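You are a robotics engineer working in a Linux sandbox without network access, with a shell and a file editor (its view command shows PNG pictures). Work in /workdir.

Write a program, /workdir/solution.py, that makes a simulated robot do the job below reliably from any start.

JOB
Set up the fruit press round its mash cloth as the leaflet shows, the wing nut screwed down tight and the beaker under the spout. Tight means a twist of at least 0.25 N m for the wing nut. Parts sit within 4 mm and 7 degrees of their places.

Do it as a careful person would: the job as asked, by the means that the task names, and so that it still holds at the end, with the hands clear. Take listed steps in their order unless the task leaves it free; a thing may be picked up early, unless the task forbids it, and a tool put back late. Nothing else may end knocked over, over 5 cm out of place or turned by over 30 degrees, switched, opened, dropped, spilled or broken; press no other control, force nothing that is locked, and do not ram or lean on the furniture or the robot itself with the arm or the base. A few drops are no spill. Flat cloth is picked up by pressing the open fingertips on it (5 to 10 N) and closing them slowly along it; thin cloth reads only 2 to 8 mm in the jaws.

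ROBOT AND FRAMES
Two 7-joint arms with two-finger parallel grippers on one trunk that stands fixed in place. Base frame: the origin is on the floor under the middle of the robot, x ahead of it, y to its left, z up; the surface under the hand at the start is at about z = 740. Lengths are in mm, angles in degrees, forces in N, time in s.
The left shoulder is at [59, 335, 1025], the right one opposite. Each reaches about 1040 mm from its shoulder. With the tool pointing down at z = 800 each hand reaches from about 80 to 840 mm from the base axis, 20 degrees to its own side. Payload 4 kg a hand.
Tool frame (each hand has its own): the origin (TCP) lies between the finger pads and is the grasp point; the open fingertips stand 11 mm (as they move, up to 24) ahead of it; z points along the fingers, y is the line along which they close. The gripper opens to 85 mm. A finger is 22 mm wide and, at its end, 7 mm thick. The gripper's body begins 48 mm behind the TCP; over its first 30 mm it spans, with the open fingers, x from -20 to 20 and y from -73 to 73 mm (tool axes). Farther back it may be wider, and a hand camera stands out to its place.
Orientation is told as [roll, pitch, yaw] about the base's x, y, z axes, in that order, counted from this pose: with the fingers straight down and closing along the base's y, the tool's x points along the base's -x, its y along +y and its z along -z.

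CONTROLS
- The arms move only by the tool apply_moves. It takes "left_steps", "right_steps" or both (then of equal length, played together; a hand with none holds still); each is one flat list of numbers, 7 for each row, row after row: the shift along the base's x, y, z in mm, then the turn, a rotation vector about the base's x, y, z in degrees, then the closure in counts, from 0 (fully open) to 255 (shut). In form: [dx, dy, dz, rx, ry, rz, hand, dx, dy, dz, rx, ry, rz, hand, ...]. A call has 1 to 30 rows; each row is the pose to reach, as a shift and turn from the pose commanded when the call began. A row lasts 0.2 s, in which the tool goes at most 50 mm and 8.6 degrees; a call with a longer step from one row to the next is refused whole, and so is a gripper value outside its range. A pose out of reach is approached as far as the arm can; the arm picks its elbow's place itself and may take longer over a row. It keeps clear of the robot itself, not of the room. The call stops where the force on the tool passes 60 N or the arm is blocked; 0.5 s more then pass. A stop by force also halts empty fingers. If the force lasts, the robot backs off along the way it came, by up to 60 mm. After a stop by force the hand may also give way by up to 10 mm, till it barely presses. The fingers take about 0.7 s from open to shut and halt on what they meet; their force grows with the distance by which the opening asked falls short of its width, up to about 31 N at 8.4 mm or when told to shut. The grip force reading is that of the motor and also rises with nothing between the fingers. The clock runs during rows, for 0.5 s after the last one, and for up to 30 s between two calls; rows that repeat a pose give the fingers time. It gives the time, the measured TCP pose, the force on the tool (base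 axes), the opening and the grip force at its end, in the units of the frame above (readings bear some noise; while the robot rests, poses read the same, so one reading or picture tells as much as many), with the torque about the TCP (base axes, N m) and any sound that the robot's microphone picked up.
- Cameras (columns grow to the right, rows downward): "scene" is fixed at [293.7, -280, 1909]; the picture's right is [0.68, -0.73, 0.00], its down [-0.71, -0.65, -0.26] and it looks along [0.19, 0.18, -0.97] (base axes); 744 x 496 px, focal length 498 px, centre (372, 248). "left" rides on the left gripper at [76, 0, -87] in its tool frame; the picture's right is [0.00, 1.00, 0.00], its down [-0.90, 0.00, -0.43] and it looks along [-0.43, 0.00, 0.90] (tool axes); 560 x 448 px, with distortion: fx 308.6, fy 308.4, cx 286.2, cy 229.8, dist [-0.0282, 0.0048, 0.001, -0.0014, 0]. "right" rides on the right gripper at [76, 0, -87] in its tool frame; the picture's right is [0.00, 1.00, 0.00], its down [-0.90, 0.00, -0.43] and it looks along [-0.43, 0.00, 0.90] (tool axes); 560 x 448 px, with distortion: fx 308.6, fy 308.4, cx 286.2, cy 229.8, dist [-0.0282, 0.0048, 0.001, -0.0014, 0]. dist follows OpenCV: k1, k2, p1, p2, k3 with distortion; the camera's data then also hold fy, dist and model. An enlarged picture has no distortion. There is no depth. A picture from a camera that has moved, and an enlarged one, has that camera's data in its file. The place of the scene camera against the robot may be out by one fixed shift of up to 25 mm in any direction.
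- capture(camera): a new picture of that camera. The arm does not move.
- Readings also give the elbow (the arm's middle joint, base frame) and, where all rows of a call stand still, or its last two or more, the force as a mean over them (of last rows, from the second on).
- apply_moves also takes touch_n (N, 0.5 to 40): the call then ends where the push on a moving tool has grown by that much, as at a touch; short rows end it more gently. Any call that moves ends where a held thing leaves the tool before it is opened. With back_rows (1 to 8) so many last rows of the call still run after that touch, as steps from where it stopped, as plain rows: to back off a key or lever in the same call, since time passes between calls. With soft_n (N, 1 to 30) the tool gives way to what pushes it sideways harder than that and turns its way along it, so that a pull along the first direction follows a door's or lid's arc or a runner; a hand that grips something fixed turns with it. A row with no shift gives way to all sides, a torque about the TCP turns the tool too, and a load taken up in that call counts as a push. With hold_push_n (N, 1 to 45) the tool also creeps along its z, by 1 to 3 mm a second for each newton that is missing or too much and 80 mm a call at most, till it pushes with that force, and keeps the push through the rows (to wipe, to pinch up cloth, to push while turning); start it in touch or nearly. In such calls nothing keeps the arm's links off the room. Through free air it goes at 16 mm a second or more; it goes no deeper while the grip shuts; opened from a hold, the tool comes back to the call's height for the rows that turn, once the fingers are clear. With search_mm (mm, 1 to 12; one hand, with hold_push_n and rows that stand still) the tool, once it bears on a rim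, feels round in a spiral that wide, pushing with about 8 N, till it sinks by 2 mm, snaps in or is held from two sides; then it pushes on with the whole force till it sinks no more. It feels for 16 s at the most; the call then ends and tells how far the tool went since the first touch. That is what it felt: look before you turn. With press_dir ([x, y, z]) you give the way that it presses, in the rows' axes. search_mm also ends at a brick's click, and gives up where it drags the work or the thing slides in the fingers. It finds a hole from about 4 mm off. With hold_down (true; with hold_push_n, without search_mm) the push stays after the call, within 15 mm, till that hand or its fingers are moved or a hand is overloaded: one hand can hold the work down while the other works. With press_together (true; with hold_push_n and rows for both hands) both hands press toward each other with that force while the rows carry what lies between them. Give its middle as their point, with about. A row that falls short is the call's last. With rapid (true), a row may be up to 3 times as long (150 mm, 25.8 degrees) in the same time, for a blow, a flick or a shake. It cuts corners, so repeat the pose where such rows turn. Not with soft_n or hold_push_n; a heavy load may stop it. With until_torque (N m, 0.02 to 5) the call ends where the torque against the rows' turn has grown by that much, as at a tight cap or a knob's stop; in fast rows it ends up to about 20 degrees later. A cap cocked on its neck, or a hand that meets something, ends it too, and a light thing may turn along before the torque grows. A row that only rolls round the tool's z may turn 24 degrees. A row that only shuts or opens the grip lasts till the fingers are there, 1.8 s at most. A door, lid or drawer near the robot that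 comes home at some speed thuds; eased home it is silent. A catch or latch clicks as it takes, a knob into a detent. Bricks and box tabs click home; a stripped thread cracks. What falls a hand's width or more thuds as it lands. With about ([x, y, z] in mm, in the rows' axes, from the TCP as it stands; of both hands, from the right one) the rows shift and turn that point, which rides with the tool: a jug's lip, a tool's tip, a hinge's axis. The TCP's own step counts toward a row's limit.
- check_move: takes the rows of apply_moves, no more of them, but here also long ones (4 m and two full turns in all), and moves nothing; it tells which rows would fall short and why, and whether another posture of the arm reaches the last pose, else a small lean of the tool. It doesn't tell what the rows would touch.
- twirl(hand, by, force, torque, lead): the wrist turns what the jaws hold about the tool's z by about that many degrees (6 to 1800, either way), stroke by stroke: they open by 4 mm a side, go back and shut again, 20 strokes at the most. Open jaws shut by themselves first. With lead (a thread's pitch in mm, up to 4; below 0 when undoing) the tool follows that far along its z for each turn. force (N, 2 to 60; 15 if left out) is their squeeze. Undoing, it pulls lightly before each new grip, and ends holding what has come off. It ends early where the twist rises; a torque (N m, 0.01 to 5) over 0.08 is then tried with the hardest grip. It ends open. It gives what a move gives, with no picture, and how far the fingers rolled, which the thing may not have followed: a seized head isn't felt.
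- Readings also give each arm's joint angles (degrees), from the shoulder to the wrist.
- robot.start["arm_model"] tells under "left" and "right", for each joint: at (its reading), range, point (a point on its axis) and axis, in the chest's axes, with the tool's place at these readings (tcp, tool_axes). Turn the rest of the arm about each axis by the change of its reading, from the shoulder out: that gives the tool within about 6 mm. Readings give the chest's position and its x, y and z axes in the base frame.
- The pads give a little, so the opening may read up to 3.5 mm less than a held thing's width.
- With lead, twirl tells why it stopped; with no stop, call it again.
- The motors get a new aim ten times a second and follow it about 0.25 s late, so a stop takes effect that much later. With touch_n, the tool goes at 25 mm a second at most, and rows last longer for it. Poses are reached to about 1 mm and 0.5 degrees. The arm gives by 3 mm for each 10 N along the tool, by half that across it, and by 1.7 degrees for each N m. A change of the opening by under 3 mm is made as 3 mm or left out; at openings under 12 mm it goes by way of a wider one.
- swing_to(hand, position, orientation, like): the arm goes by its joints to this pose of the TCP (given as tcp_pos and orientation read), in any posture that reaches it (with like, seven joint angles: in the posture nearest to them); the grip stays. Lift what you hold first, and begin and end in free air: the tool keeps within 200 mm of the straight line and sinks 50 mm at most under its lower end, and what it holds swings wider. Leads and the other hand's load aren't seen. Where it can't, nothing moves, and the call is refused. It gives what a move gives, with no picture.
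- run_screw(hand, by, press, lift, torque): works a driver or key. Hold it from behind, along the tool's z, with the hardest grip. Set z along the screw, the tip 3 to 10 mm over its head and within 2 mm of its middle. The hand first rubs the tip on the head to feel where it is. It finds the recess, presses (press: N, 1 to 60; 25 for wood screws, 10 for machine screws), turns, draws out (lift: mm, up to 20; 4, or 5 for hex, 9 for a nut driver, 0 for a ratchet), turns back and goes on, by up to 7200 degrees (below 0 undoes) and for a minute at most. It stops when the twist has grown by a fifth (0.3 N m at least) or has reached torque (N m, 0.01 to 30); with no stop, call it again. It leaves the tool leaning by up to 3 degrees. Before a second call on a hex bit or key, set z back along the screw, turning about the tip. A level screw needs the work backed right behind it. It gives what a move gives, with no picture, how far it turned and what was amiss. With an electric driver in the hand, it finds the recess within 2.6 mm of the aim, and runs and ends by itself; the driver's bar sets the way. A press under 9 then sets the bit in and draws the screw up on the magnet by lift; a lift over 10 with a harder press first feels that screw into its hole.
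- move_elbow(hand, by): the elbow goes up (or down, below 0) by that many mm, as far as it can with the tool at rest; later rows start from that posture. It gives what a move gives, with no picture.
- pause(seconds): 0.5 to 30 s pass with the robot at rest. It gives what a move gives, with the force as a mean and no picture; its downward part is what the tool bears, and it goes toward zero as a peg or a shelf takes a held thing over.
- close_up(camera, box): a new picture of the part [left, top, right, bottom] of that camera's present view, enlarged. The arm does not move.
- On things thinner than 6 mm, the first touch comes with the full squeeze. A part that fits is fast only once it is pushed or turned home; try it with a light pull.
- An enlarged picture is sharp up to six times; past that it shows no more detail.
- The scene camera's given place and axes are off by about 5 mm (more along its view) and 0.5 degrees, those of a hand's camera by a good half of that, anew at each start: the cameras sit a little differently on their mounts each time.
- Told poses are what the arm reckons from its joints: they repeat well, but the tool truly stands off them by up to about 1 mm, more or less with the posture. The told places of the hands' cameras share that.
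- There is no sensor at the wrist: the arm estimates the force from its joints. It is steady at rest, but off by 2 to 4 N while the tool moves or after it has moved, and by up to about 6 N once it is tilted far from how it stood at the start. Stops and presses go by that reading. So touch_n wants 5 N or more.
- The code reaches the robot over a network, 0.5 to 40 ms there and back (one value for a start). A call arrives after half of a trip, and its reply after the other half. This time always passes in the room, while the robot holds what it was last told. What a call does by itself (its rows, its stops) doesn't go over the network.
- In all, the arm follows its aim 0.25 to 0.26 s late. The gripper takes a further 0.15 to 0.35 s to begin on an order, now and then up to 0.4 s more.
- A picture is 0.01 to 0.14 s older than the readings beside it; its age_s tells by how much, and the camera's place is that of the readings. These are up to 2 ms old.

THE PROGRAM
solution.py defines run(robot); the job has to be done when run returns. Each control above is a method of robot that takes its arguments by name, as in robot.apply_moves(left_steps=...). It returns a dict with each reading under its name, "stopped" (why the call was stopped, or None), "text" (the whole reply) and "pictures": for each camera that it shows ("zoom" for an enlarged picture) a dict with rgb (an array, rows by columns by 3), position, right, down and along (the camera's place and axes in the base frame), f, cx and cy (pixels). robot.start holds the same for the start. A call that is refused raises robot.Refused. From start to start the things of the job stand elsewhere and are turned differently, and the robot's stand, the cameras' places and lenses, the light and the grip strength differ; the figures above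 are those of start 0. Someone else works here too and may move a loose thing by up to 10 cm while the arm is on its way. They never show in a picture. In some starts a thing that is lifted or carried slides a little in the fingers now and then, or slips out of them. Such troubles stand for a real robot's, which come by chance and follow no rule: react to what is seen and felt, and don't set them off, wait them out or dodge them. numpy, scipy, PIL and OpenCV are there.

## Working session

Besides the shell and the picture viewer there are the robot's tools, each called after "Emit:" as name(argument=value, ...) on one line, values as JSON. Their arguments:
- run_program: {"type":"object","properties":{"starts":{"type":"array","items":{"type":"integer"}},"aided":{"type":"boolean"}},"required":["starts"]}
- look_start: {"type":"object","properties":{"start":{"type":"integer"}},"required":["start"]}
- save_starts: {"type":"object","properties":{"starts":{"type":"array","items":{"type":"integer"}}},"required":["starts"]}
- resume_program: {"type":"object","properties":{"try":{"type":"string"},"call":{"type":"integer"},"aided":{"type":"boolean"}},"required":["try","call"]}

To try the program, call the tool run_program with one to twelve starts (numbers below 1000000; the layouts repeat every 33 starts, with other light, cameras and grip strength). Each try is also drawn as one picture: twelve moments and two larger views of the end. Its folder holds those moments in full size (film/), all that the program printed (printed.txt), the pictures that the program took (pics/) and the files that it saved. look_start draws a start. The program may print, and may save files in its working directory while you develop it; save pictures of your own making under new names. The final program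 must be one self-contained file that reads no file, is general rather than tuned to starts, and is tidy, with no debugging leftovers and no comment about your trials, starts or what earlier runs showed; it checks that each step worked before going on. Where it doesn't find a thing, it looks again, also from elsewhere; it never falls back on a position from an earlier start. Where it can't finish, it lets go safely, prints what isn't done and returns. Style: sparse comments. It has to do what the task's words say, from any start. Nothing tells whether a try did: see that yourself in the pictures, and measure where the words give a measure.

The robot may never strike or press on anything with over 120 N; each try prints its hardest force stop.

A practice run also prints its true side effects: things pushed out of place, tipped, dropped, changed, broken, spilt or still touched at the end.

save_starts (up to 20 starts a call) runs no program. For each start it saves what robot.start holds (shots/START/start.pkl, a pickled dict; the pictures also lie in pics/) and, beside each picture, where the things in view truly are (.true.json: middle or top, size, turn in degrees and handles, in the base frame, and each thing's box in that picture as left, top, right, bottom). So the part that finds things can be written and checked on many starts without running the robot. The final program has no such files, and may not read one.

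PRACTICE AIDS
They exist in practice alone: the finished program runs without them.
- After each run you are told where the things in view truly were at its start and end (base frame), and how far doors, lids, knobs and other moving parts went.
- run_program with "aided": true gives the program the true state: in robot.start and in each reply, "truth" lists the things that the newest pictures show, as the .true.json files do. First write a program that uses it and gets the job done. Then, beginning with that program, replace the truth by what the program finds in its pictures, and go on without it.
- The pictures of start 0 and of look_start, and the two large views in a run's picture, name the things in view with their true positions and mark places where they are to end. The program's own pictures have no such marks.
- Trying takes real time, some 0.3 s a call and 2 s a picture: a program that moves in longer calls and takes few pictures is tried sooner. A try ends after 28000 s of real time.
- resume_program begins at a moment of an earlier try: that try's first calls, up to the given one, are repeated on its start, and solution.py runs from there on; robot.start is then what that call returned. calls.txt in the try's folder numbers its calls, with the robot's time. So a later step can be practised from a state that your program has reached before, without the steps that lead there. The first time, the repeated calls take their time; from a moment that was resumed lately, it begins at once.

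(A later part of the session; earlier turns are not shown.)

```bash
cd /workdir; cat src/35_fit.py
```

```text
# ---------------------------------------------------------------- fitting shapes to pictures

ON_TABLE = np.array([8, 8, 0.1, 0.03, 0.03, 8])
ANYHOW = np.array([8, 8, 8, 10, 10, 10])
SURENESS = 0.1  # mm: one picture never places a thing better than this, however many edges it shows


def edge_pull(view, shape, pose, index, blur):
    """How far each edge sample is from an edge of the picture, its weight, and how that changes as it moves."""
    points = apply(pose, shape.points[index])
    scale = view.scale(apply(pose, shape.middle))
    blur = max(blur * scale, 0.9)
    reach = int(2.2 * blur + 3)
    pixels, across, strength, brightness = view.profiles(shape, pose, index, reach)
    before, middle, after = strength[:, :-2], strength[:, 1:-1], strength[:, 2:]
    peaks = np.where((middle >= before) & (middle > after), ramp(middle / np.sqrt(brightness[:, 1:-1]), 0.12, 1.2), 0)
    offsets = np.arange(1 - reach, reach) + np.clip(
        0.5 * (before - after) / np.minimum(before - 2 * middle + after, -1e-6), -0.5, 0.5)
    votes = np.sqrt(peaks) * np.exp(-0.5 * (offsets / blur) ** 2)
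    best = np.arange(len(index)), votes.argmax(1)
    trust = votes[best] ** 2 / (votes.sum(1) + 0.05)
    length = np.minimum(shape.lengths[index] * scale / 10, 1)
    weights = trust * length / (0.15 + 0.25 * blur ** 2 + (0.15 * scale) ** 2)
    weights /= 1 + weights.sum() * (SURENESS * scale) ** 2
    slopes = np.stack([((view.project(points + 0.05 * e) - pixels) * across).sum(1) for e in np.eye(3)], 1) / 0.05
    return offsets[best], weights, slopes, points, votes[best]


def twist_rows(slopes, points, frame):
    return np.c_[slopes @ frame[:3, :3], np.radians(np.cross(points - frame[:3, 3], slopes)) @ frame[:3, :3]]


def nudge(frame, twist):
    """The motion that shifts and turns things along and about the axes of this frame."""
    return frame @ moved(np.eye(4), twist) @ inverse(frame)


def refine(views, things, spread, screens, frame, reach=3.0, twist=np.zeros(6)):
    """The motion, within spread along the frame's axes, that fits these things' edges best, and the fit."""
    for step, blur in enumerate(np.r_[np.geomspace(reach, 0.35, 6), 0.35]):
        motion = nudge(frame, twist)
        if step in (0, 3):
            seen = [(view, thing, view.visible(thing.shape, motion @ thing.pose, screens + screens_of(things, thing)))
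                    for view in views for thing in things]
        normal, target, votes = np.diag(1 / spread ** 2), -twist / spread ** 2, []
        for view, thing, index in seen:
            if len(index) > 3:
                offsets, weights, slopes, points, vote = edge_pull(view, thing.shape, motion @ thing.pose, index, blur)
                rows = twist_rows(slopes, points, shift(*(frame[:3, :3] @ twist[:3])) @ frame)
                normal, target = normal + rows.T @ (rows * weights[:, None]), target + rows.T @ (weights * offsets)
                votes.append(vote)
        if not votes:
            return np.eye(4), 0.0
        twist = twist + np.linalg.solve(normal, target)
    return nudge(frame, twist), np.concatenate(votes).mean()


def settle(views, thing, screens, spread=ON_TABLE, reach=3.0):
    """Fits a thing that lies still to the views; tells how well its edges fit."""
    frame = shift(*thing.middle)
    motion, fit = refine(views, [thing], spread, screens, frame, reach)
    thing.pose = motion @ thing.pose
    return fit


def sweep(views, shape, poses, axes, extent, step, screens):
    """Of these poses, shifted by up to extent along two axes, the one whose edges fit the views best."""
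    offsets = np.arange(-extent, extent + 0.1, step)
    shifts = np.stack(np.meshgrid(offsets, offsets), -1).reshape(-1, 2) @ axes
    found = []
    for pose in poses:
        total, count = np.zeros(len(shifts)), 20
        for view in views:
            index = view.visible(shape, pose, screens)
            index = index[::1 + len(index) // 200]
            if len(index):
                points = apply(pose, shape.points[index])
                along = view.project(points + 0.5 * shape.tangents[index] @ pose[:3, :3].T) - view.project(points)
                ways = np.round(np.arctan2(along[:, 1], along[:, 0]) * 8 / np.pi).astype(int) % 8
                maps = view.edge_maps(int(np.clip(0.6 * step * view.scale(apply(pose, shape.middle)), 1, 8)))
                pixels = view.project(points + shifts[:, None]).clip(0, [view.width - 1, view.height - 1]).astype(int)
                total, count = total + maps[ways, pixels[..., 1], pixels[..., 0]].sum(1), count + len(index)
        found.append((total.max() / count, shift(*shifts[total.argmax()]) @ pose))
    return max(found, key=lambda entry: entry[0])[1]


def sweep_table(views, thing, screens, extent, angle, step=2.0):
    about = shift(*thing.middle)
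    poses = [nudge(about, [0, 0, 0, 0, 0, yaw]) @ thing.pose for yaw in range(-angle, angle + 1, 6)]
    thing.pose = sweep(views, thing.shape, poses, np.eye(3)[:2], extent, step, screens)


def calibrate(views, things, slack=0.0):
    """Fits the cameras' mounts together with the poses of the things, which may show up to slack out of place."""
    cameras = list(dict.fromkeys(view.camera for view in views))
    seen = []
    for view, (k, thing) in itertools.product(views, enumerate(things)):
        screens = screens_of(things, thing)
        index = view.visible(thing.shape, thing.pose, screens)
        if len(index) > 20:
            shown = thing.pose
            if slack:
                shown = sweep([view], thing.shape, [shown], view.pose[:3, :2].T, slack, 1.5, screens)
            seen.append((view, k, index, shown[:3, 3] - thing.pose[:3, 3]))
    spread = np.r_[np.tile([3, 3, 5, 0.4, 0.4, 0.4], len(cameras)), np.tile(ON_TABLE, len(things))]
    total = np.zeros(len(spread))
    for step, blur in enumerate((2.5, 3.0, 2.5, 2.0, 1.5, 1.0, 0.7, 0.5, 0.35, 0.35)):
        normal, target = np.diag(1 / spread ** 2), -total / spread ** 2
        frames = [shift(*thing.pose[:3, 3]) for thing in things]
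        for view, k, index, lead in seen:
            lead = lead * (step == 0)
            offsets, weights, slopes, points, _ = edge_pull(view, things[k].shape, shift(*lead) @ things[k].pose, index, blur)
            rows = np.c_[-twist_rows(slopes, points, view.pose), twist_rows(slopes, points, frames[k])]
            columns = (6 * np.array([[cameras.index(view.camera)], [len(cameras) + k]]) + np.arange(6)).ravel()
            normal[np.ix_(columns, columns)] += rows.T @ (rows * weights[:, None])
            target[columns] += rows.T @ (weights * (offsets + slopes @ lead))
        changes = np.linalg.solve(normal, target)
        total += changes
        for camera, change in zip(cameras, changes.reshape(-1, 6)):
            camera.mount = camera.mount @ moved(np.eye(4), change)
        for thing, frame, change in zip(things, frames, changes.reshape(-1, 6)[len(cameras):]):
            thing.pose = nudge(frame, change) @ thing.pose


def screens_of(things, but=None):
    return [(thing.shape, thing.pose, 0.3) for thing in things if thing is not but]


# ---------------------------------------------------------------- finding things by colour and outline

class Patch:
    """The part of a view round some pixels, shrunk so that outlines can be matched against it quickly."""

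    def __init__(self, view, kind, free, pixel, scale, slack=0.0):
        self.view, self.kind = view, kind
        self.scale = min(1.0, 40 / (kind.shape.radius * scale))
        self.half = int(1.45 * kind.shape.radius * scale * self.scale) + 6
        self.slack = int(slack * self.scale)
        size = 2 * (self.half + self.slack)
        warp = np.c_[np.eye(2) * self.scale, size / 2 - 0.5 + (0.5 - np.asarray(pixel)) * self.scale]

        def cut(image):
            return cv2.warpAffine(cv2.GaussianBlur(image, (0, 0), 0.4 / self.scale), warp, (size, size))

        self.pixel, self.free = np.asarray(pixel), cut(free)
        self.maps = {paint: cut(view.colours[paint] * free) for paint in kind.paints}

    def masks(self, pose):
        inks = [1 + (self.kind.paints.index(p) + 1 if p in self.kind.paints else 0) for p in self.kind.shape.paints]
        canvas = np.zeros((2 * self.half,) * 2, np.uint8)
        corner = self.view.project(apply(pose, self.kind.shape.middle)) - self.half / self.scale
        self.view.paint(self.kind.shape, pose, canvas, inks, self.scale, corner)
        near = cv2.dilate((canvas > 0).astype(np.float32), np.ones((3, 3), np.uint8))
        ring = cv2.dilate(near, np.ones((7, 7), np.uint8)) - near
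        return [(canvas == k + 2).astype(np.float32) for k in range(len(self.kind.paints))], ring

    def match(self, pose):
        """The best score that this pose reaches when shifted, and the pixel at which its middle then shows."""
        masks, ring = self.masks(pose)
        area = sum(mask.sum() for mask in masks) + 1e-6
        score = sum(cv2.matchTemplate(2 * self.maps[paint] - self.free, mask, cv2.TM_CCORR)
                    for paint, mask in zip(self.kind.paints, masks)) / area
        score -= cv2.matchTemplate(sum(self.maps.values()), ring, cv2.TM_CCORR) / (ring.sum() + 1e-6)
        _, best, _, place = cv2.minMaxLoc(score)
        return best, self.pixel + (np.array(place) - self.slack) / self.scale

    def best_upright(self, middle, yaws):
        """Score, heading and middle of the best match of an upright thing near this middle."""
        score, pixel, yaw = max(((*self.match(centred(self.kind, middle, turn(z=yaw))), yaw) for yaw in yaws),
                                key=lambda found: found[0])
        return score, yaw, self.view.at_height(pixel, middle[2])


def centred(kind, middle, orientation):
    return shift(*middle) @ orientation @ shift(*-kind.shape.middle)


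def colour_fit(views, kind, pose, screens):
    """How well the colours in and round the outline fit, and in how many whole views that was seen."""
    middle, total, count = apply(pose, kind.shape.middle), 0.0, 0.0
    marks = apply(pose, 0.8 * kind.marks + 0.2 * kind.marks.mean(0))
    for view in views:
        if (middle - view.eye) @ view.pose[:3, 2] > 40 and view.inside(view.project(middle), -60):
            in_front = [screen for screen in screens if view.hidden(marks, [screen]).mean() > 0.15]
            free = view.clear_of(in_front) * view.clear_of(screens, kind.paints)
            patch = Patch(view, kind, free, view.project(middle), view.scale(middle))
            masks, ring = patch.masks(pose)
            shown = sum((mask * patch.free).sum() for mask in masks)
            if shown > 3:
                inside = sum((mask * patch.maps[paint]).sum() for paint, mask in zip(kind.paints, masks)) / shown
                outside = (ring * sum(patch.maps.values())).sum() / max((ring * patch.free).sum(), 0.3 * ring.sum())
                share = (shown / sum(mask.sum() for mask in masks)) ** 2
                total, count = total + share * (inside - outside), count + share
    return total / max(count, 1e-6), count


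def within_bounds(point):
    return 280 < point[0] < 1100 and abs(point[1]) < 800 and TABLE - 15 < point[2] < TABLE + 260


def sightings(view, kind, screens):
    """Scores and poses of the likeliest upright place of this kind in each patch of its colour."""
    free = view.clear_of(screens)
    for pixel, length, area in view.blobs(kind.paints[0], free):
        middle = view.at_height(pixel, TABLE + kind.shape.middle[2])
        scale = view.scale(middle)
        if within_bounds(middle) and area > kind.least_area * scale ** 2:
            size = kind.shape.radius * scale
            patch = Patch(view, kind, free, pixel, scale, max(length / 2 - 0.4 * size, 0.7 * size))
            score, yaw, middle = patch.best_upright(middle, range(0, kind.period, 15))
            if score > 0.15:
                score, yaw, middle = patch.best_upright(middle, range(yaw - 9, yaw + 10, 3))
                yield score, centred(kind, middle, turn(z=yaw))


def merit(views, thing, screens, edges):
    """A score for a find, from the fit of its edges and of its colours."""
    colours, shown = colour_fit(views, thing.kind, thing.pose, screens)
    note(f"  {thing.kind.name} {thing.middle.round()} {heading(thing.pose):.0f} t{tilt(thing.pose):.0f} e{edges:.2f} c{colours:.2f} n{shown:.1f}")  # dev
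    return edges * colours * min(shown / 0.5, 1)


def find(views, kind, count, known):
    """Up to count things of this kind that stand on the table in these views, besides the known ones."""
    found = []
    while len(found) < count:
        screens, scored = screens_of(known + found), []
        seen = [sighting for view in views for sighting in sightings(view, kind, screens)]
        for _, pose in sorted(seen, key=lambda sighting: -sighting[0])[:10 * count]:
            if not any(alike(kind, pose, other.pose) for _, other in scored):
                thing = Thing(kind, pose)
                if kind is NUT:
                    sweep_table(views, thing, screens, 14, 24)
                edges = settle(views, thing, screens, reach=2 if kind is NUT else 5)
                scored.append((merit(views, thing, screens, edges), thing))
        before = len(found)
        for score, thing in sorted(scored, key=lambda entry: -entry[0]):
            if score > kind.least_score and len(found) < count and not any(overlap(thing, t) for t in known + found):
                found.append(thing)
        if len(found) == before:
            break
    return found


def crossing(eyes, rays, guess):
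    """The point nearest to these lines of sight; along lines that all run one way, the guess decides."""
    across = np.eye(3) - np.asarray(rays)[:, :, None] * np.asarray(rays)[:, None]
    pull = np.einsum("nij,nj->i", across, eyes)
    return np.linalg.solve(across.sum(0) + 1e-3 * np.eye(3), pull + 1e-3 * np.asarray(guess))


def stray_points(views, kind, screens, near):
    """Points at which the kind's colour shows though no known thing accounts for it, the likeliest first."""
    seen = []
    for view in views:
        for pixel, _, area in view.blobs(kind.paints[0], view.clear_of(screens, kind.paints)):
            low = view.at_height(pixel, TABLE + 10)
            if 0.5 * kind.least_area < area / view.scale(low) ** 2 < 8 * kind.shape.radius ** 2:
                seen.append((view.eye, view.ray(pixel), low))
    eyes, rays, lows = np.reshape(seen, (-1, 3, 3)).transpose(1, 0, 2)
    pairs = [[i, j] for i, j in itertools.combinations(range(len(seen)), 2) if (eyes[i] != eyes[j]).any()]
    points = list(filter(within_bounds, [*lows, *(crossing(eyes[k], rays[k], lows[k[0]]) for k in pairs)]))

    def support(point):
        misses = np.linalg.norm(np.cross(point - eyes, rays), axis=1) / (0.3 * kind.shape.radius + 2)
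        return np.exp(-misses ** 2).sum() - np.linalg.norm((point - near)[:2]) / 300 - (point[2] - TABLE) / 250

    apart = []
    for point in sorted(points, key=support, reverse=True):
        if all(np.linalg.norm((point - other)[:2]) > kind.shape.radius + 25 for other in apart):
            apart.append(point)
    return apart


def orientations(kind):
    for slope in np.arange(0, 181, 22.5):
        count = max(1, round(16 * np.sin(np.radians(slope))))
        for yaw, spin in itertools.product(np.arange(count) * 360 / count, np.arange(0, kind.period, 22.5)):
            yield turn(z=yaw) @ turn(x=slope) @ turn(z=spin)


def stray_poses(views, kind, point, screens):
    """Poses near this point, turned any way, whose outlines suit the colours in the views."""
    patches = [Patch(view, kind, view.clear_of(screens, kind.paints), view.project(point), view.scale(point),
                     kind.shape.radius * view.scale(point)) for view in views]

    def placed(middle, orientation):
        scores, pixels = zip(*(patch.match(centred(kind, middle, orientation)) for patch in patches))
        eyes, rays = [view.eye for view in views], [view.ray(pixel) for view, pixel in zip(views, pixels)]
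        middle = crossing(eyes, rays, middle)
        miss = np.linalg.norm(np.cross(middle - eyes, rays), axis=1).mean()
        return np.mean(scores) - miss / kind.shape.radius, middle, orientation

    starts = []
    for found in sorted((placed(point, T) for T in orientations(kind)), key=lambda found: -found[0]):
        if len(starts) < 12 and not any(alike(kind, found[2], other[2], np.inf, 35) for other in starts):
            starts.append(found)
    for found in starts:
        for angle in (12, 8, 5, 3):
            steps = angle * np.r_[np.zeros((1, 3)), np.eye(3), -np.eye(3)]
            found = max((placed(found[1], turn(*step) @ found[2]) for step in steps), key=lambda found: found[0])
        yield centred(kind, *found[1:])


def gap_under(thing, known):
    points = apply(thing.pose, thing.shape.points)
    gaps = [other.shape.distance(apply(inverse(other.pose), points)).min() for other in known]
    return min(points[:, 2].min() - TABLE, *gaps)


def squared(thing, known):
    """A copy of a thing with its steepest axis upright, let down on what is under it."""
    axis = thing.pose[:3, np.abs(thing.pose[2, :3]).argmax()]
    righting = np.degrees(np.arccos(min(abs(axis[2]), 1))) * unit(np.cross(axis * np.sign(axis[2]), UP))
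    pivot = shift(*apply(thing.pose, thing.kind.marks.mean(0)))
    copy = Thing(thing.kind, nudge(pivot, [0, 0, 0, *righting]) @ thing.pose)
    gap = gap_under(copy, known)
    copy.pose = raised(copy.pose, -gap * (abs(gap) < 6))
    return copy


def find_stray(views, kind, point, known, likely):
    """A list with the thing of this kind that lies near this point, any way up or in one of the likely poses."""
    screens, whole = screens_of(known), [view for view in views if not view.enlarged]

    def scored(thing, spread, favour):
        edges = settle(views, thing, screens, spread, 2)
        free = kind is STAPLE or not any(overlap(thing, other) for other in known)
        return favour * free * edges * merit(whole, thing, screens, edges), thing

    def at_rest(thing):
        for reach in (0.06 * kind.shape.radius + 0.5, 2):
            settle(views, thing, screens, ANYHOW, reach)
        square = squared(thing, known)
        aslant = np.linalg.norm(difference(thing.pose, square.pose)[3:]) > 4
        return [scored(*option) for option in [(square, ON_TABLE, 1.2)] + [(thing, ANYHOW, 1.0)] * int(aslant)
                if -5 < gap_under(option[0], known) < 4]

    options = [scored(Thing(kind, pose), ON_TABLE, 1.2) for pose in likely]
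    options += [option for pose in stray_poses(whole, kind, point, screens) for option in at_rest(Thing(kind, pose))]
    for _, rough in sorted(options, key=lambda option: -option[0])[:4]:
        thing = Thing(kind, rough.pose)
        sweep_table(views, thing, screens, 0.3 * kind.shape.radius, 30, 0.04 * kind.shape.radius)
        options += at_rest(thing)
    options = [(score * (1 if thing.toppled else 1.3), thing) for score, thing in options
               if score > 0.5 * kind.least_score]
    found = [thing for _, thing in sorted(options, key=lambda option: -option[0])[:1]]
    for thing in found:
        thing.pose = min((thing.pose @ same for same in likenesses(kind)), key=tilt)
    return found


def find_leaflet(views, known):
    """The leaflet, by the foot of its sheet in a plan of the table pieced together from the views."""
    grid = np.moveaxis(np.mgrid[620:1120:4, -800:800:4, TABLE:TABLE + 1][..., 0], 0, -1)
    total, count = np.zeros(grid.shape[:2]), 0.5
    for view in views:
        pixels = view.project(grid)
        free = view.read(view.clear_of(screens_of(known)), pixels) * view.inside(pixels)
        total, count = total + free * (2 * view.read(view.colours["paper"], pixels) - 1), count + free
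    plan = (total / count).astype(np.float32)
    pattern = np.zeros((61, 141), np.float32)
    pattern[24:36, 9:132] = -1
    pattern[30:36, 17:124] = 1
    found = []
    for yaw in range(-30, 31, 2):
        turned = cv2.warpAffine(pattern, cv2.getRotationMatrix2D((70, 30), yaw, 1), pattern.shape[::-1])
        scores = cv2.filter2D(plan, -1, turned, borderType=cv2.BORDER_CONSTANT)
        place = grid[np.unravel_index(scores.argmax(), scores.shape)]
        found.append((scores.max(), shift(*place) @ turn(z=yaw)))
    leaflet = Thing(LEAFLET, max(found, key=lambda entry: entry[0])[1])
    fit = settle(views, leaflet, screens_of(known), reach=7)
    note(f"  leaflet {leaflet.pose[:2, 3].round()} {heading(leaflet.pose):.0f} {max(f[0] for f in found):.0f} e{fit:.2f}")  # dev
    return [leaflet] if fit > 0.3 else []


def alike(kind, a, b, distance=10, angle=12):
    middle = shift(*kind.shape.middle)
    steps = [difference(a @ same @ middle, b @ middle) for same in likenesses(kind)]
    return any(np.linalg.norm(s[:3]) < distance and np.linalg.norm(s[3:]) < angle for s in steps)


def overlap(a, b):
    return any((y.shape.distance(apply(inverse(y.pose) @ x.pose, x.shape.points)) < -1).mean() > 0.04
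               for x, y in ((a, b), (b, a))) or a.kind is b.kind and alike(a.kind, a.pose, b.pose)
```

```bash
cd /workdir; cat src/40_plan.py
```

```text
# ---------------------------------------------------------------- grips

class Grip:
    """A way to pinch a part: the tool's pose in the part's frame."""

    def __init__(self, pose, width, cost):
        self.pose, self.width, self.cost = pose, width, cost


def pinches(frame, width, face, anchors, cost=0.0, widest=None, by_corner=False):
    """Grips that close along the frame's y on a face (x0, x1, z0, z1), leaning every way about that line.

    With widest, the pads cover no more than that of the face's top edge, evenly about its middle.
    With by_corner, a corner of the pads reaches to the anchor, as it must for a part that lies flat.
    """
    x0, x1, z0, z1 = face
    spots = np.stack(np.meshgrid(np.linspace(x0, x1, 25), [0.0], np.linspace(z0, z1, 11)), -1).reshape(-1, 3)
    pad = np.mgrid[-11:11.1:0.5, 0:1, -37:0.1:0.5].reshape(3, -1).T
    area = (x1 - x0) * (z1 - z0)
    leans, bites = (range(24, 91, 6), [0]) if by_corner else (range(-176, 180, 8), (-1, 2, 5, 8))
    for (x, z), lean, bite in itertools.product(anchors, leans, bites):
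        tip = shift(x, 0, z) @ turn(y=lean) @ turn(y=180) @ shift(-11 * by_corner, 0, bite)
        if widest:
            covered = apply(tip, pad)
            covered = covered[covered[:, 2] < z1, 0]
            if not len(covered) or np.ptp(covered) > widest or abs(lean) > 70:
                continue
            tip = shift(-(covered.min() + covered.max()) / 2) @ tip
        local = apply(inverse(tip), spots)
        held = ((np.abs(local[:, 0]) < 11) & (local[:, 2] < 0) & (local[:, 2] > -37)).mean() * area / min(area, 280)
        for flip in (0, 180) if held > (0.18 if by_corner else 0.35) else ():
            yield Grip(frame @ tip @ turn(z=flip) @ shift(z=-fingertip(width)), width,
                       cost + 3 * max(1 - held, 0) ** 2 + abs(x) / 90)


@functools.lru_cache(maxsize=None)
def grips_of(kind, toppled):
    """The usual grips, and with toppled also those that turn a part over."""
    across, along = turn(z=90), (0, 12, -12, 22, -22, 29, -29)

    def stave(k):
        return turn(z=25.2 * k) @ shift(59.9) @ across

    usual = {
        BASKET: [(stave(k), 7, (-10, 10, 70, 92), [(0, 83), (0, 91)], 0.25 * k * k, 29) for k in range(-2, 3)],
        BOARD: [(shift(NOTCH) @ across, 14, (-40, 40, 12, 25), [(x, 19) for x in along])],
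        BLOCK: [(np.eye(4), 14, (-40, 40, 1.5, 18.5), [(x, 11) for x in along]),
                (across, 80, (-7, 7, 0, 20), [(0, 10)], 2.5)],
        PLATE: [(np.eye(4), 30, (-1, 1, 9, 20), [(0, 13)])],
        NUT: [(turn(z=yaw), 27.2, (-1, 1, 2, 18), [(0, 9)], abs(yaw) / 35) for yaw in (0, 25, -25)],
        STAPLE: [(across, 30, (-3, 3, 3, 16), [(0, 9)]), (np.eye(4), 6, (-15, 15, 4, 16), [(0, 10)], 0.8)],
        BEAKER: [(np.eye(4), 50, (-1, 1, 26, 49), [(0, 33), (6, 33), (-6, 33)]),
                 (shift(y=22.4), 7, (-8, 8, 36, 52), [(0, 42)], 2.0, 29)]}
    turning = {
        BASKET: [(stave(3 * k), 7, (-10, 10, 28, 68), [(4 * k, 48)]) for k in (1, -1)],
        BLOCK: [(across, 80, (-7, 7, 0, 20), [(-5, z) for z in (9, 13, 17, 21)], 0, None, True)],
        NUT: [(shift(z=9) @ ON_EDGE, 18, (-8, 8, -13, 13), [(0, 0)]),
              (across, 79, (-4, 4, 24.5, 27), [(0, 25.7)]),
              (across, 79, (-4, 4, 24.5, 27), [(-0.5, 25.7), (-2, 25.7), (-2, 33)], 0, None, True)],
        STAPLE: [(end @ across, 30, (-3, 3, 0, 16), [(-1.5, z) for z in (7, 9, 11, 13, 19)], 0, None, True)
                 for end in (np.eye(4), shift(z=16) @ turn(x=180))]
        + [(shift(z=-3) @ ON_EDGE, 38, (-12, 12, -2, 2), [(0, 0.5)], 1.0)],
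        BEAKER: [(across, 50, (-1, 1, 8, 44), [(0, 26)])]}
    families = usual[kind] + (turning.get(kind, []) if toppled else [])
    return [grip for family in families for grip in pinches(*family)]


# ---------------------------------------------------------------- clearance and routes

ROOMY = 20.0


def clearance(side, poses, balls, things):
    """For each tool pose, how far the balls it carries and the forearm stay from the things and the table."""
    poses = np.asarray(poses)
    points = balls[:, :3] @ poses[:, :3, :3].transpose(0, 2, 1) + poses[:, None, :3, 3]
    wrist = poses[:, :3, 3] - HAND_LENGTH * poses[:, :3, 2]
    forearm = np.linspace(wrist, posture(side, poses)[4], 7, axis=1)
    points, radii = np.concatenate([points, forearm], 1), np.r_[balls[:, 3], np.full(7, 52.0)]
    x, y, z = np.moveaxis(points, 2, 0).astype(np.float32)
    gaps = np.minimum((z - radii).min(1) - TABLE, ROOMY)
    reach = (radii + ROOMY).astype(np.float32)
    for thing in things:
        corners = apply(thing.pose, thing.shape.corners).astype(np.float32)
        low, high = corners.min(0), corners.max(0)
        which, ball = np.nonzero((z < high[2] + reach) & (x > low[0] - reach) & (x < high[0] + reach)
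                                 & (y > low[1] - reach) & (y < high[1] + reach))
        if len(which):
            distances = thing.shape.distance(apply(inverse(thing.pose), points[which, ball]))
            np.minimum.at(gaps, which, distances - radii[ball] - (10 if thing.kind is LEAFLET else 0))
    return gaps


def hand_balls(gap, load=None, in_hand=None):
    balls = gripper_balls(round(min(gap, OPEN)))
    if load is None:
        return balls
    points = apply(in_hand, load.points[::max(1, len(load.points) // 250)])
    return np.r_[balls, np.c_[points, np.zeros(len(points))]]


def within_reach(side, course):
    """This course, drawn in toward the shoulder until the arm reaches it."""
    course = course.copy()
    inward = unit(SHOULDER[:2] * [1, side] - course[:2])
    while posture(side, from_course(side, course))[0][0] > 705 and course[0] > 300:
        course[:2] += 8 * inward
    return course


def headroom(poses, balls, dome):
    """How far the balls are above the height for travel, which rises to a wide dome over the press if one is given."""
    points = balls[:, :3] @ poses[:, :3, :3].transpose(0, 2, 1) + poses[:, None, :3, 3]
    away = np.inf if dome is None else np.linalg.norm(points[..., :2] - dome, axis=2) - balls[:, 3]
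    return (points[..., 2] - balls[:, 3] - TABLE - np.interp(away, (125, 195, 250), (255, 185, 100))).min(1)


def plan_route(side, start, goal, balls, things, dome, rng):
    """Courses from start to goal that keep in reach, clear of the things and well above the table."""
    ends = from_course(side, [start, goal])
    end_gaps, end_strain = clearance(side, ends, balls, things), strain(side, ends, True).max()
    end_room = headroom(ends, balls, dome)

    def length(a, b):
        return np.abs((b - a) * [1, 1, 1, 1.5, 2, 2]).max(-1)

    @functools.lru_cache(maxsize=None)
    def passable(i, j):
        poses = from_course(side, np.linspace(stops[i], stops[j], int(length(stops[i], stops[j]) / 12) + 2))
        if strain(side, poses, True).max() > max(1, end_strain + 0.02):
            return False
        away = poses[:, None, :3, 3] - ends[:, :3, 3]
        room = (end_room - 12 + 0.8 * np.linalg.norm(away[..., :2], axis=2)).min(1)
        if (headroom(poses, balls, dome) < np.minimum(room, 0)).any():
            return False
        need = np.minimum((end_gaps - 1.5 + 0.06 * np.linalg.norm(away, axis=2)).min(1), 18)
        return all((clearance(side, poses[k::4], balls, things) >= need[k::4]).all() for k in range(min(4, len(poses))))

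    def above(course, z):
        return within_reach(side, np.r_[course[:2], max(course[2], z), course[3:]])

    def somewhere():
        share = rng.choice([0, 1, rng.uniform()])
        course = start + share * (goal - start) + rng.normal(0, [1, 1, 0, 0.2, 0.08, 0.08]) * rng.uniform(0, 150)
        course[3] = np.clip(course[3], min(start[3], goal[3], 70), max(start[3], goal[3], 290))
        course[4:] *= rng.choice([1, rng.uniform()])
        return above(course, rng.uniform(850, 1180))

    stops = [start, goal] + [above(course, z) for z in range(860, 1150, 35) for course in (start, goal)]
    for extra in (0, 40, 160):
        stops += [somewhere() for _ in range(extra)]
        costs = length(np.array(stops)[:, None], np.array(stops)) + 60
        blocked = [k for k in range(2, len(stops)) if not passable(k, k)]
        costs[blocked] = costs[:, blocked] = np.inf
        for _ in range(600):
            before = dijkstra(costs, indices=1, return_predecessors=True)[1]
            if before[0] < 0:
                break
            route = [0]
            while route[-1] != 1:
                route.append(int(before[route[-1]]))
            barred = next((leg for leg in zip(route, route[1:]) if not passable(*sorted(leg))), None)
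            if barred is None:
                route = np.array(stops)[route]
                return route[np.r_[True, length(route[:-1], route[1:]) > 0.01]]
            costs[barred] = costs[barred[::-1]] = np.inf
    return None


# ---------------------------------------------------------------- choosing how to take a part and put it down

LIFT = 45.0
HANDY = np.array([480.0, 0.0])


class Spot:
    """Where a part is to be put: poses that will do, the way in as shifts in the base frame, and what bears it."""

    def __init__(self, poses, way_in, entry=((0, 0, 0),), place=None, support=None):
        self.on_support = inverse(support.pose) @ poses if support else np.asarray(poses)
        self.way_in = np.asarray(way_in, float)
        self.entry = np.r_[self.way_in[-1:], entry]
        self.place, self.support = place, support
        self.slack = 3.0 if support else 6.0

    @property
    def poses(self):
        return self.support.pose @ self.on_support if self.support else self.on_support

    def at_height(self, z):
        """The shift on the last stretch of the way in, at this height above the seat."""
        return np.array([*(np.interp(z, self.entry[::-1, 2], self.entry[::-1, k]) for k in (0, 1)), z])


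def awkwardness(side, poses, shifts):
    """A cost for tool poses, also when shifted so; infinite where the arm should not try."""
    worst = np.max([strain(side, shift(*s) @ poses) for s in [(0, 0, 0), *shifts]], axis=0)
    lean = np.degrees(np.arccos(np.clip(-poses[..., 2, 2], -1, 1)))
    sight = poses[..., 2, :3] @ unit(LENS)
    cost = 1.8 * worst ** 2 + 1.5 * ramp(worst, 0.9, 1) + (lean / 55) ** 2 + 2 * ramp(-sight, -0.8, -0.3)
    return np.where((worst < 1) & (lean < 70) & (side * poses[..., 1, 3] > -400), cost, np.inf)


def tightness(gap):
    return np.where(gap > 1.2, 1.2 * (1 - np.minimum(gap, 6) / 6) ** 2, np.inf)


def pick_opening(side, tool, width, things):
    """The opening with which to come down round a part, and a cost for how tight that is."""
    path = [raised(tool, dz) for dz in (0, 12, 25, LIFT)]
    options = [(tightness(clearance(side, path, hand_balls(width + 2 * slack), things).min()) + extra,
                min(width + 2 * slack, OPEN)) for slack, extra in ((9, 0), (4.5, 0.4))]
    return min(options)


def ways_out(tool):
    return [unit(UP - tool[:3, 2]), -tool[:3, 2], UP, unit(UP - 3 * tool[:3, 2] * [1, 1, 0])]


def way_out(side, tool, gap, things):
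    """The shift that takes the open hand away from a part, and the least clearance on the way."""
    options = []
    for way in ways_out(tool):
        path = np.array([shift(*(d * way)) @ tool for d in (3, 7, 11, 15, 20, 25, 31, 42, 58)])
        if strain(side, path, True).max() < 1:
            gaps = clearance(side, path, hand_balls(gap), things)
            options.append((min(gaps.min(), 2.5) + 0.1 * np.minimum(gaps, 5).sum(), gaps.min(), 58 * way))
    return max(options, key=lambda option: option[0])[1:] if options else (-1.0, 58 * UP)


def put_cost(side, kind, grip, pose, spot, things):
    tool = pose @ grip.pose
    corners = np.r_[spot.way_in, [[0, 0, 0]]]
    path = [shift(*s) @ tool for a, b in zip(corners, corners[1:]) for s in np.linspace(a, b, 3)]
    gap = clearance(side, path, hand_balls(grip.width), things).min()
    if gap > 1.2:
        gap = min(gap, 2.5 + way_out(side, tool, grip.width + 2 * spot.slack, things + [Thing(kind, pose)])[0],
                  clearance(side, [tool], hand_balls(grip.width + 2 * spot.slack), things)[0] + 1)
    return tightness(gap)


def best_goal(side, kind, grip, spot, things, bound=np.inf):
    """The cost of putting a part down with this grip, and the index of the best of the spot's poses."""
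    return cheapest(awkwardness(side, spot.poses @ grip.pose, spot.way_in), bound,
                    lambda js: clearance(side, spot.poses[js] @ grip.pose,
                                         hand_balls(grip.width + 2 * spot.slack), things) + 1,
                    lambda j: put_cost(side, kind, grip, spot.poses[j], spot, things))


class Move:
    """A part, lying in the pose source, taken to a spot by one arm with one grip."""

    def __init__(self, cost, thing, side, grip, source, spot):
        self.cost, self.thing, self.side, self.grip, self.source, self.spot = cost, thing, side, grip, source, spot


def choose_move(thing, spot, things, sides, bound=np.inf):
    """The best way to bring a thing to a spot in one go, or None; sides maps each arm's side to an extra cost."""
    grips = grips_of(thing.kind, thing.toppled or Thing(thing.kind, spot.poses[0]).toppled)
    poses = np.array([grip.pose for grip in grips])
    sources = thing.pose @ np.array(likenesses(thing.kind))
    others = [other for other in things if other is not thing]
    usable = np.flatnonzero(((spot.poses[:, None] @ poses)[..., 2, 2] < -0.3).any(0))
    queue = []
    for side, extra in sides.items():
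        take = awkwardness(side, sources[:, None] @ poses[usable], [LIFT * UP])
        put = awkwardness(side, spot.poses[:, None] @ poses[usable], spot.way_in).min(0)
        for k in np.flatnonzero(np.isfinite(take.min(0) + put)):
            grip = grips[usable[k]]
            cost = extra + grip.cost + sum(1.5 for old in thing.bad_grips if np.abs(difference(old, grip.pose)).max() < 10)
            queue.append((cost + take[:, k].min() + put[k], cost, side, grip, take[:, k]))
    best = None
    for least, cost, side, grip, take in sorted(queue, key=lambda entry: entry[0]):
        if least >= bound:
            break
        put, j = best_goal(side, thing.kind, grip, spot, others, bound - cost - take.min())
        if j is None:
            continue
        take, i = cheapest(take, bound - cost - put,
                           lambda js: clearance(side, sources[js] @ grip.pose, hand_balls(grip.width + 9), others),
                           lambda i: pick_opening(side, sources[i] @ grip.pose, grip.width, things)[0])
        if cost + put + take < bound:
            best = Move(cost + put + take, thing, side, grip, sources[i], spot)
            bound = best.cost - 0.1
    return best


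def choose_way(thing, spots, things, sides, bound=np.inf):
    """The best move to any of these spots; the first is preferred."""
    best = None
    for spot in spots:
        best = choose_move(thing, spot, things, sides, min(bound, best.cost - 0.6 if best else np.inf)) or best
    return best


def cheapest(costs, bound, quick_gaps, full_cost):
    """The least sum under the bound of a known cost and one that is slow to find, and its index."""
    best = np.inf, None
    hopeful = np.flatnonzero(costs < bound)
    if len(hopeful):
        for least, index in sorted(zip(costs[hopeful] + tightness(quick_gaps(hopeful)), hopeful)):
            if least >= min(bound, best[0] - 0.1):
                break
            best = min(best, (costs[index] + full_cost(index), index), key=lambda entry: entry[0])
    return best


def outline_of(things):
    """The lines round all that stands on the table: within them there is surely table."""
    corners = np.concatenate([apply(thing.pose, thing.shape.corners) for thing in things])
    return ConvexHull(corners[corners[:, 2] < TABLE + 5, :2]).equations


def overhang(table, points):
    """How far each point is outside the table's known outline."""
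    return (points[..., :2] @ table[:, :2].T + table[:, 2]).max(-1)


def free_places(thing, things, table, count):
    """Places on the table, well apart, with room for this thing; the handiest first."""
    grid = np.mgrid[430:730:15, -540:541:15].reshape(2, -1).T
    taken = np.concatenate([apply(other.pose, other.shape.points[::3]) for other in things if other is not thing])
    size = np.linalg.norm((thing.shape.corners - thing.shape.middle)[:, :2], axis=1).max()
    room = np.where(overhang(table, grid) < -35, cKDTree(taken[:, :2]).query(grid)[0] - size, 0)
    costs = np.linalg.norm(grid - HANDY, axis=1) / 300 + 2 * (1 - ramp(room, 0, 50))
    places = []
    for k in np.argsort(costs):
        if room[k] > 8 and len(places) < count and all(np.linalg.norm(grid[k] - place) > 90 for place in places):
            places.append(grid[k])
    return places


def choose_slide(thing, things, table):
    """The arm, the pose of its shut fingers on a part, and the shift that gives the part most room; or None."""
    others, points = [other for other in things if other is not thing], apply(thing.pose, thing.shape.points)
    top = max(points, key=lambda point: point[2] - 0.7 * np.linalg.norm((point - thing.middle)[:2]))
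    poses = np.array([tool_pose(top, yaw, lean) @ shift(-8 * np.sign(lean), 0, -fingertip(0))
                      for yaw in range(0, 360, 20) for lean in range(-45, 46, 15)])
    options = []
    for way in np.c_[arc(60, count=18), np.zeros(18)]:
        gaps = [min(other.shape.distance(apply(inverse(other.pose), points + share * way)).min() for other in others)
                for share in (0, 0.1, 0.25, 0.5, 0.75, 1)]
        if min(gaps) > min(gaps[0], 0) - 1 and overhang(table, thing.middle + way) < max(overhang(table, top), -35):
            worth = min(gaps[-1], 30) / 15 - np.linalg.norm((thing.middle + way)[:2] - HANDY) / 60
            for side in SIDES.values():
                room = np.min([clearance(side, shift(*s) @ poses, hand_balls(0), others)
                               for s in (LIFT * UP, 0 * way, way / 2, way)], axis=0)
                costs = awkwardness(side, poses, [LIFT * UP, way]) + tightness(room - 1) - worth
                options.append((costs.min(), side, poses[costs.argmin()], way))
    cost, *slide = min(options, key=lambda option: option[0], default=[np.inf])
    return slide if np.isfinite(cost) else None


def joined(spots):
    """A list with one spot that has the poses of all these, whose ways in are the same."""
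    return [Spot(np.concatenate([spot.poses for spot in spots]), first.way_in, support=first.support)
            for first in spots[:1]]


def choose_detour(thing, stops, spots, things, sides, bound=np.inf):
    """The first of two moves that bring a thing to one of the spots by way of one of the stops, or None."""
    best, others = None, [other for other in things if other is not thing]
    for stop in stops:
        waiting = Thing(thing.kind, stop.poses[0])
        second = choose_way(waiting, spots, others + [waiting], dict.fromkeys(sides, 0), bound - 0.3)
        first = second and choose_move(thing, stop, things, sides, bound - second.cost)
        if first:
            best, bound = first, first.cost + second.cost - 0.2
    return best
```

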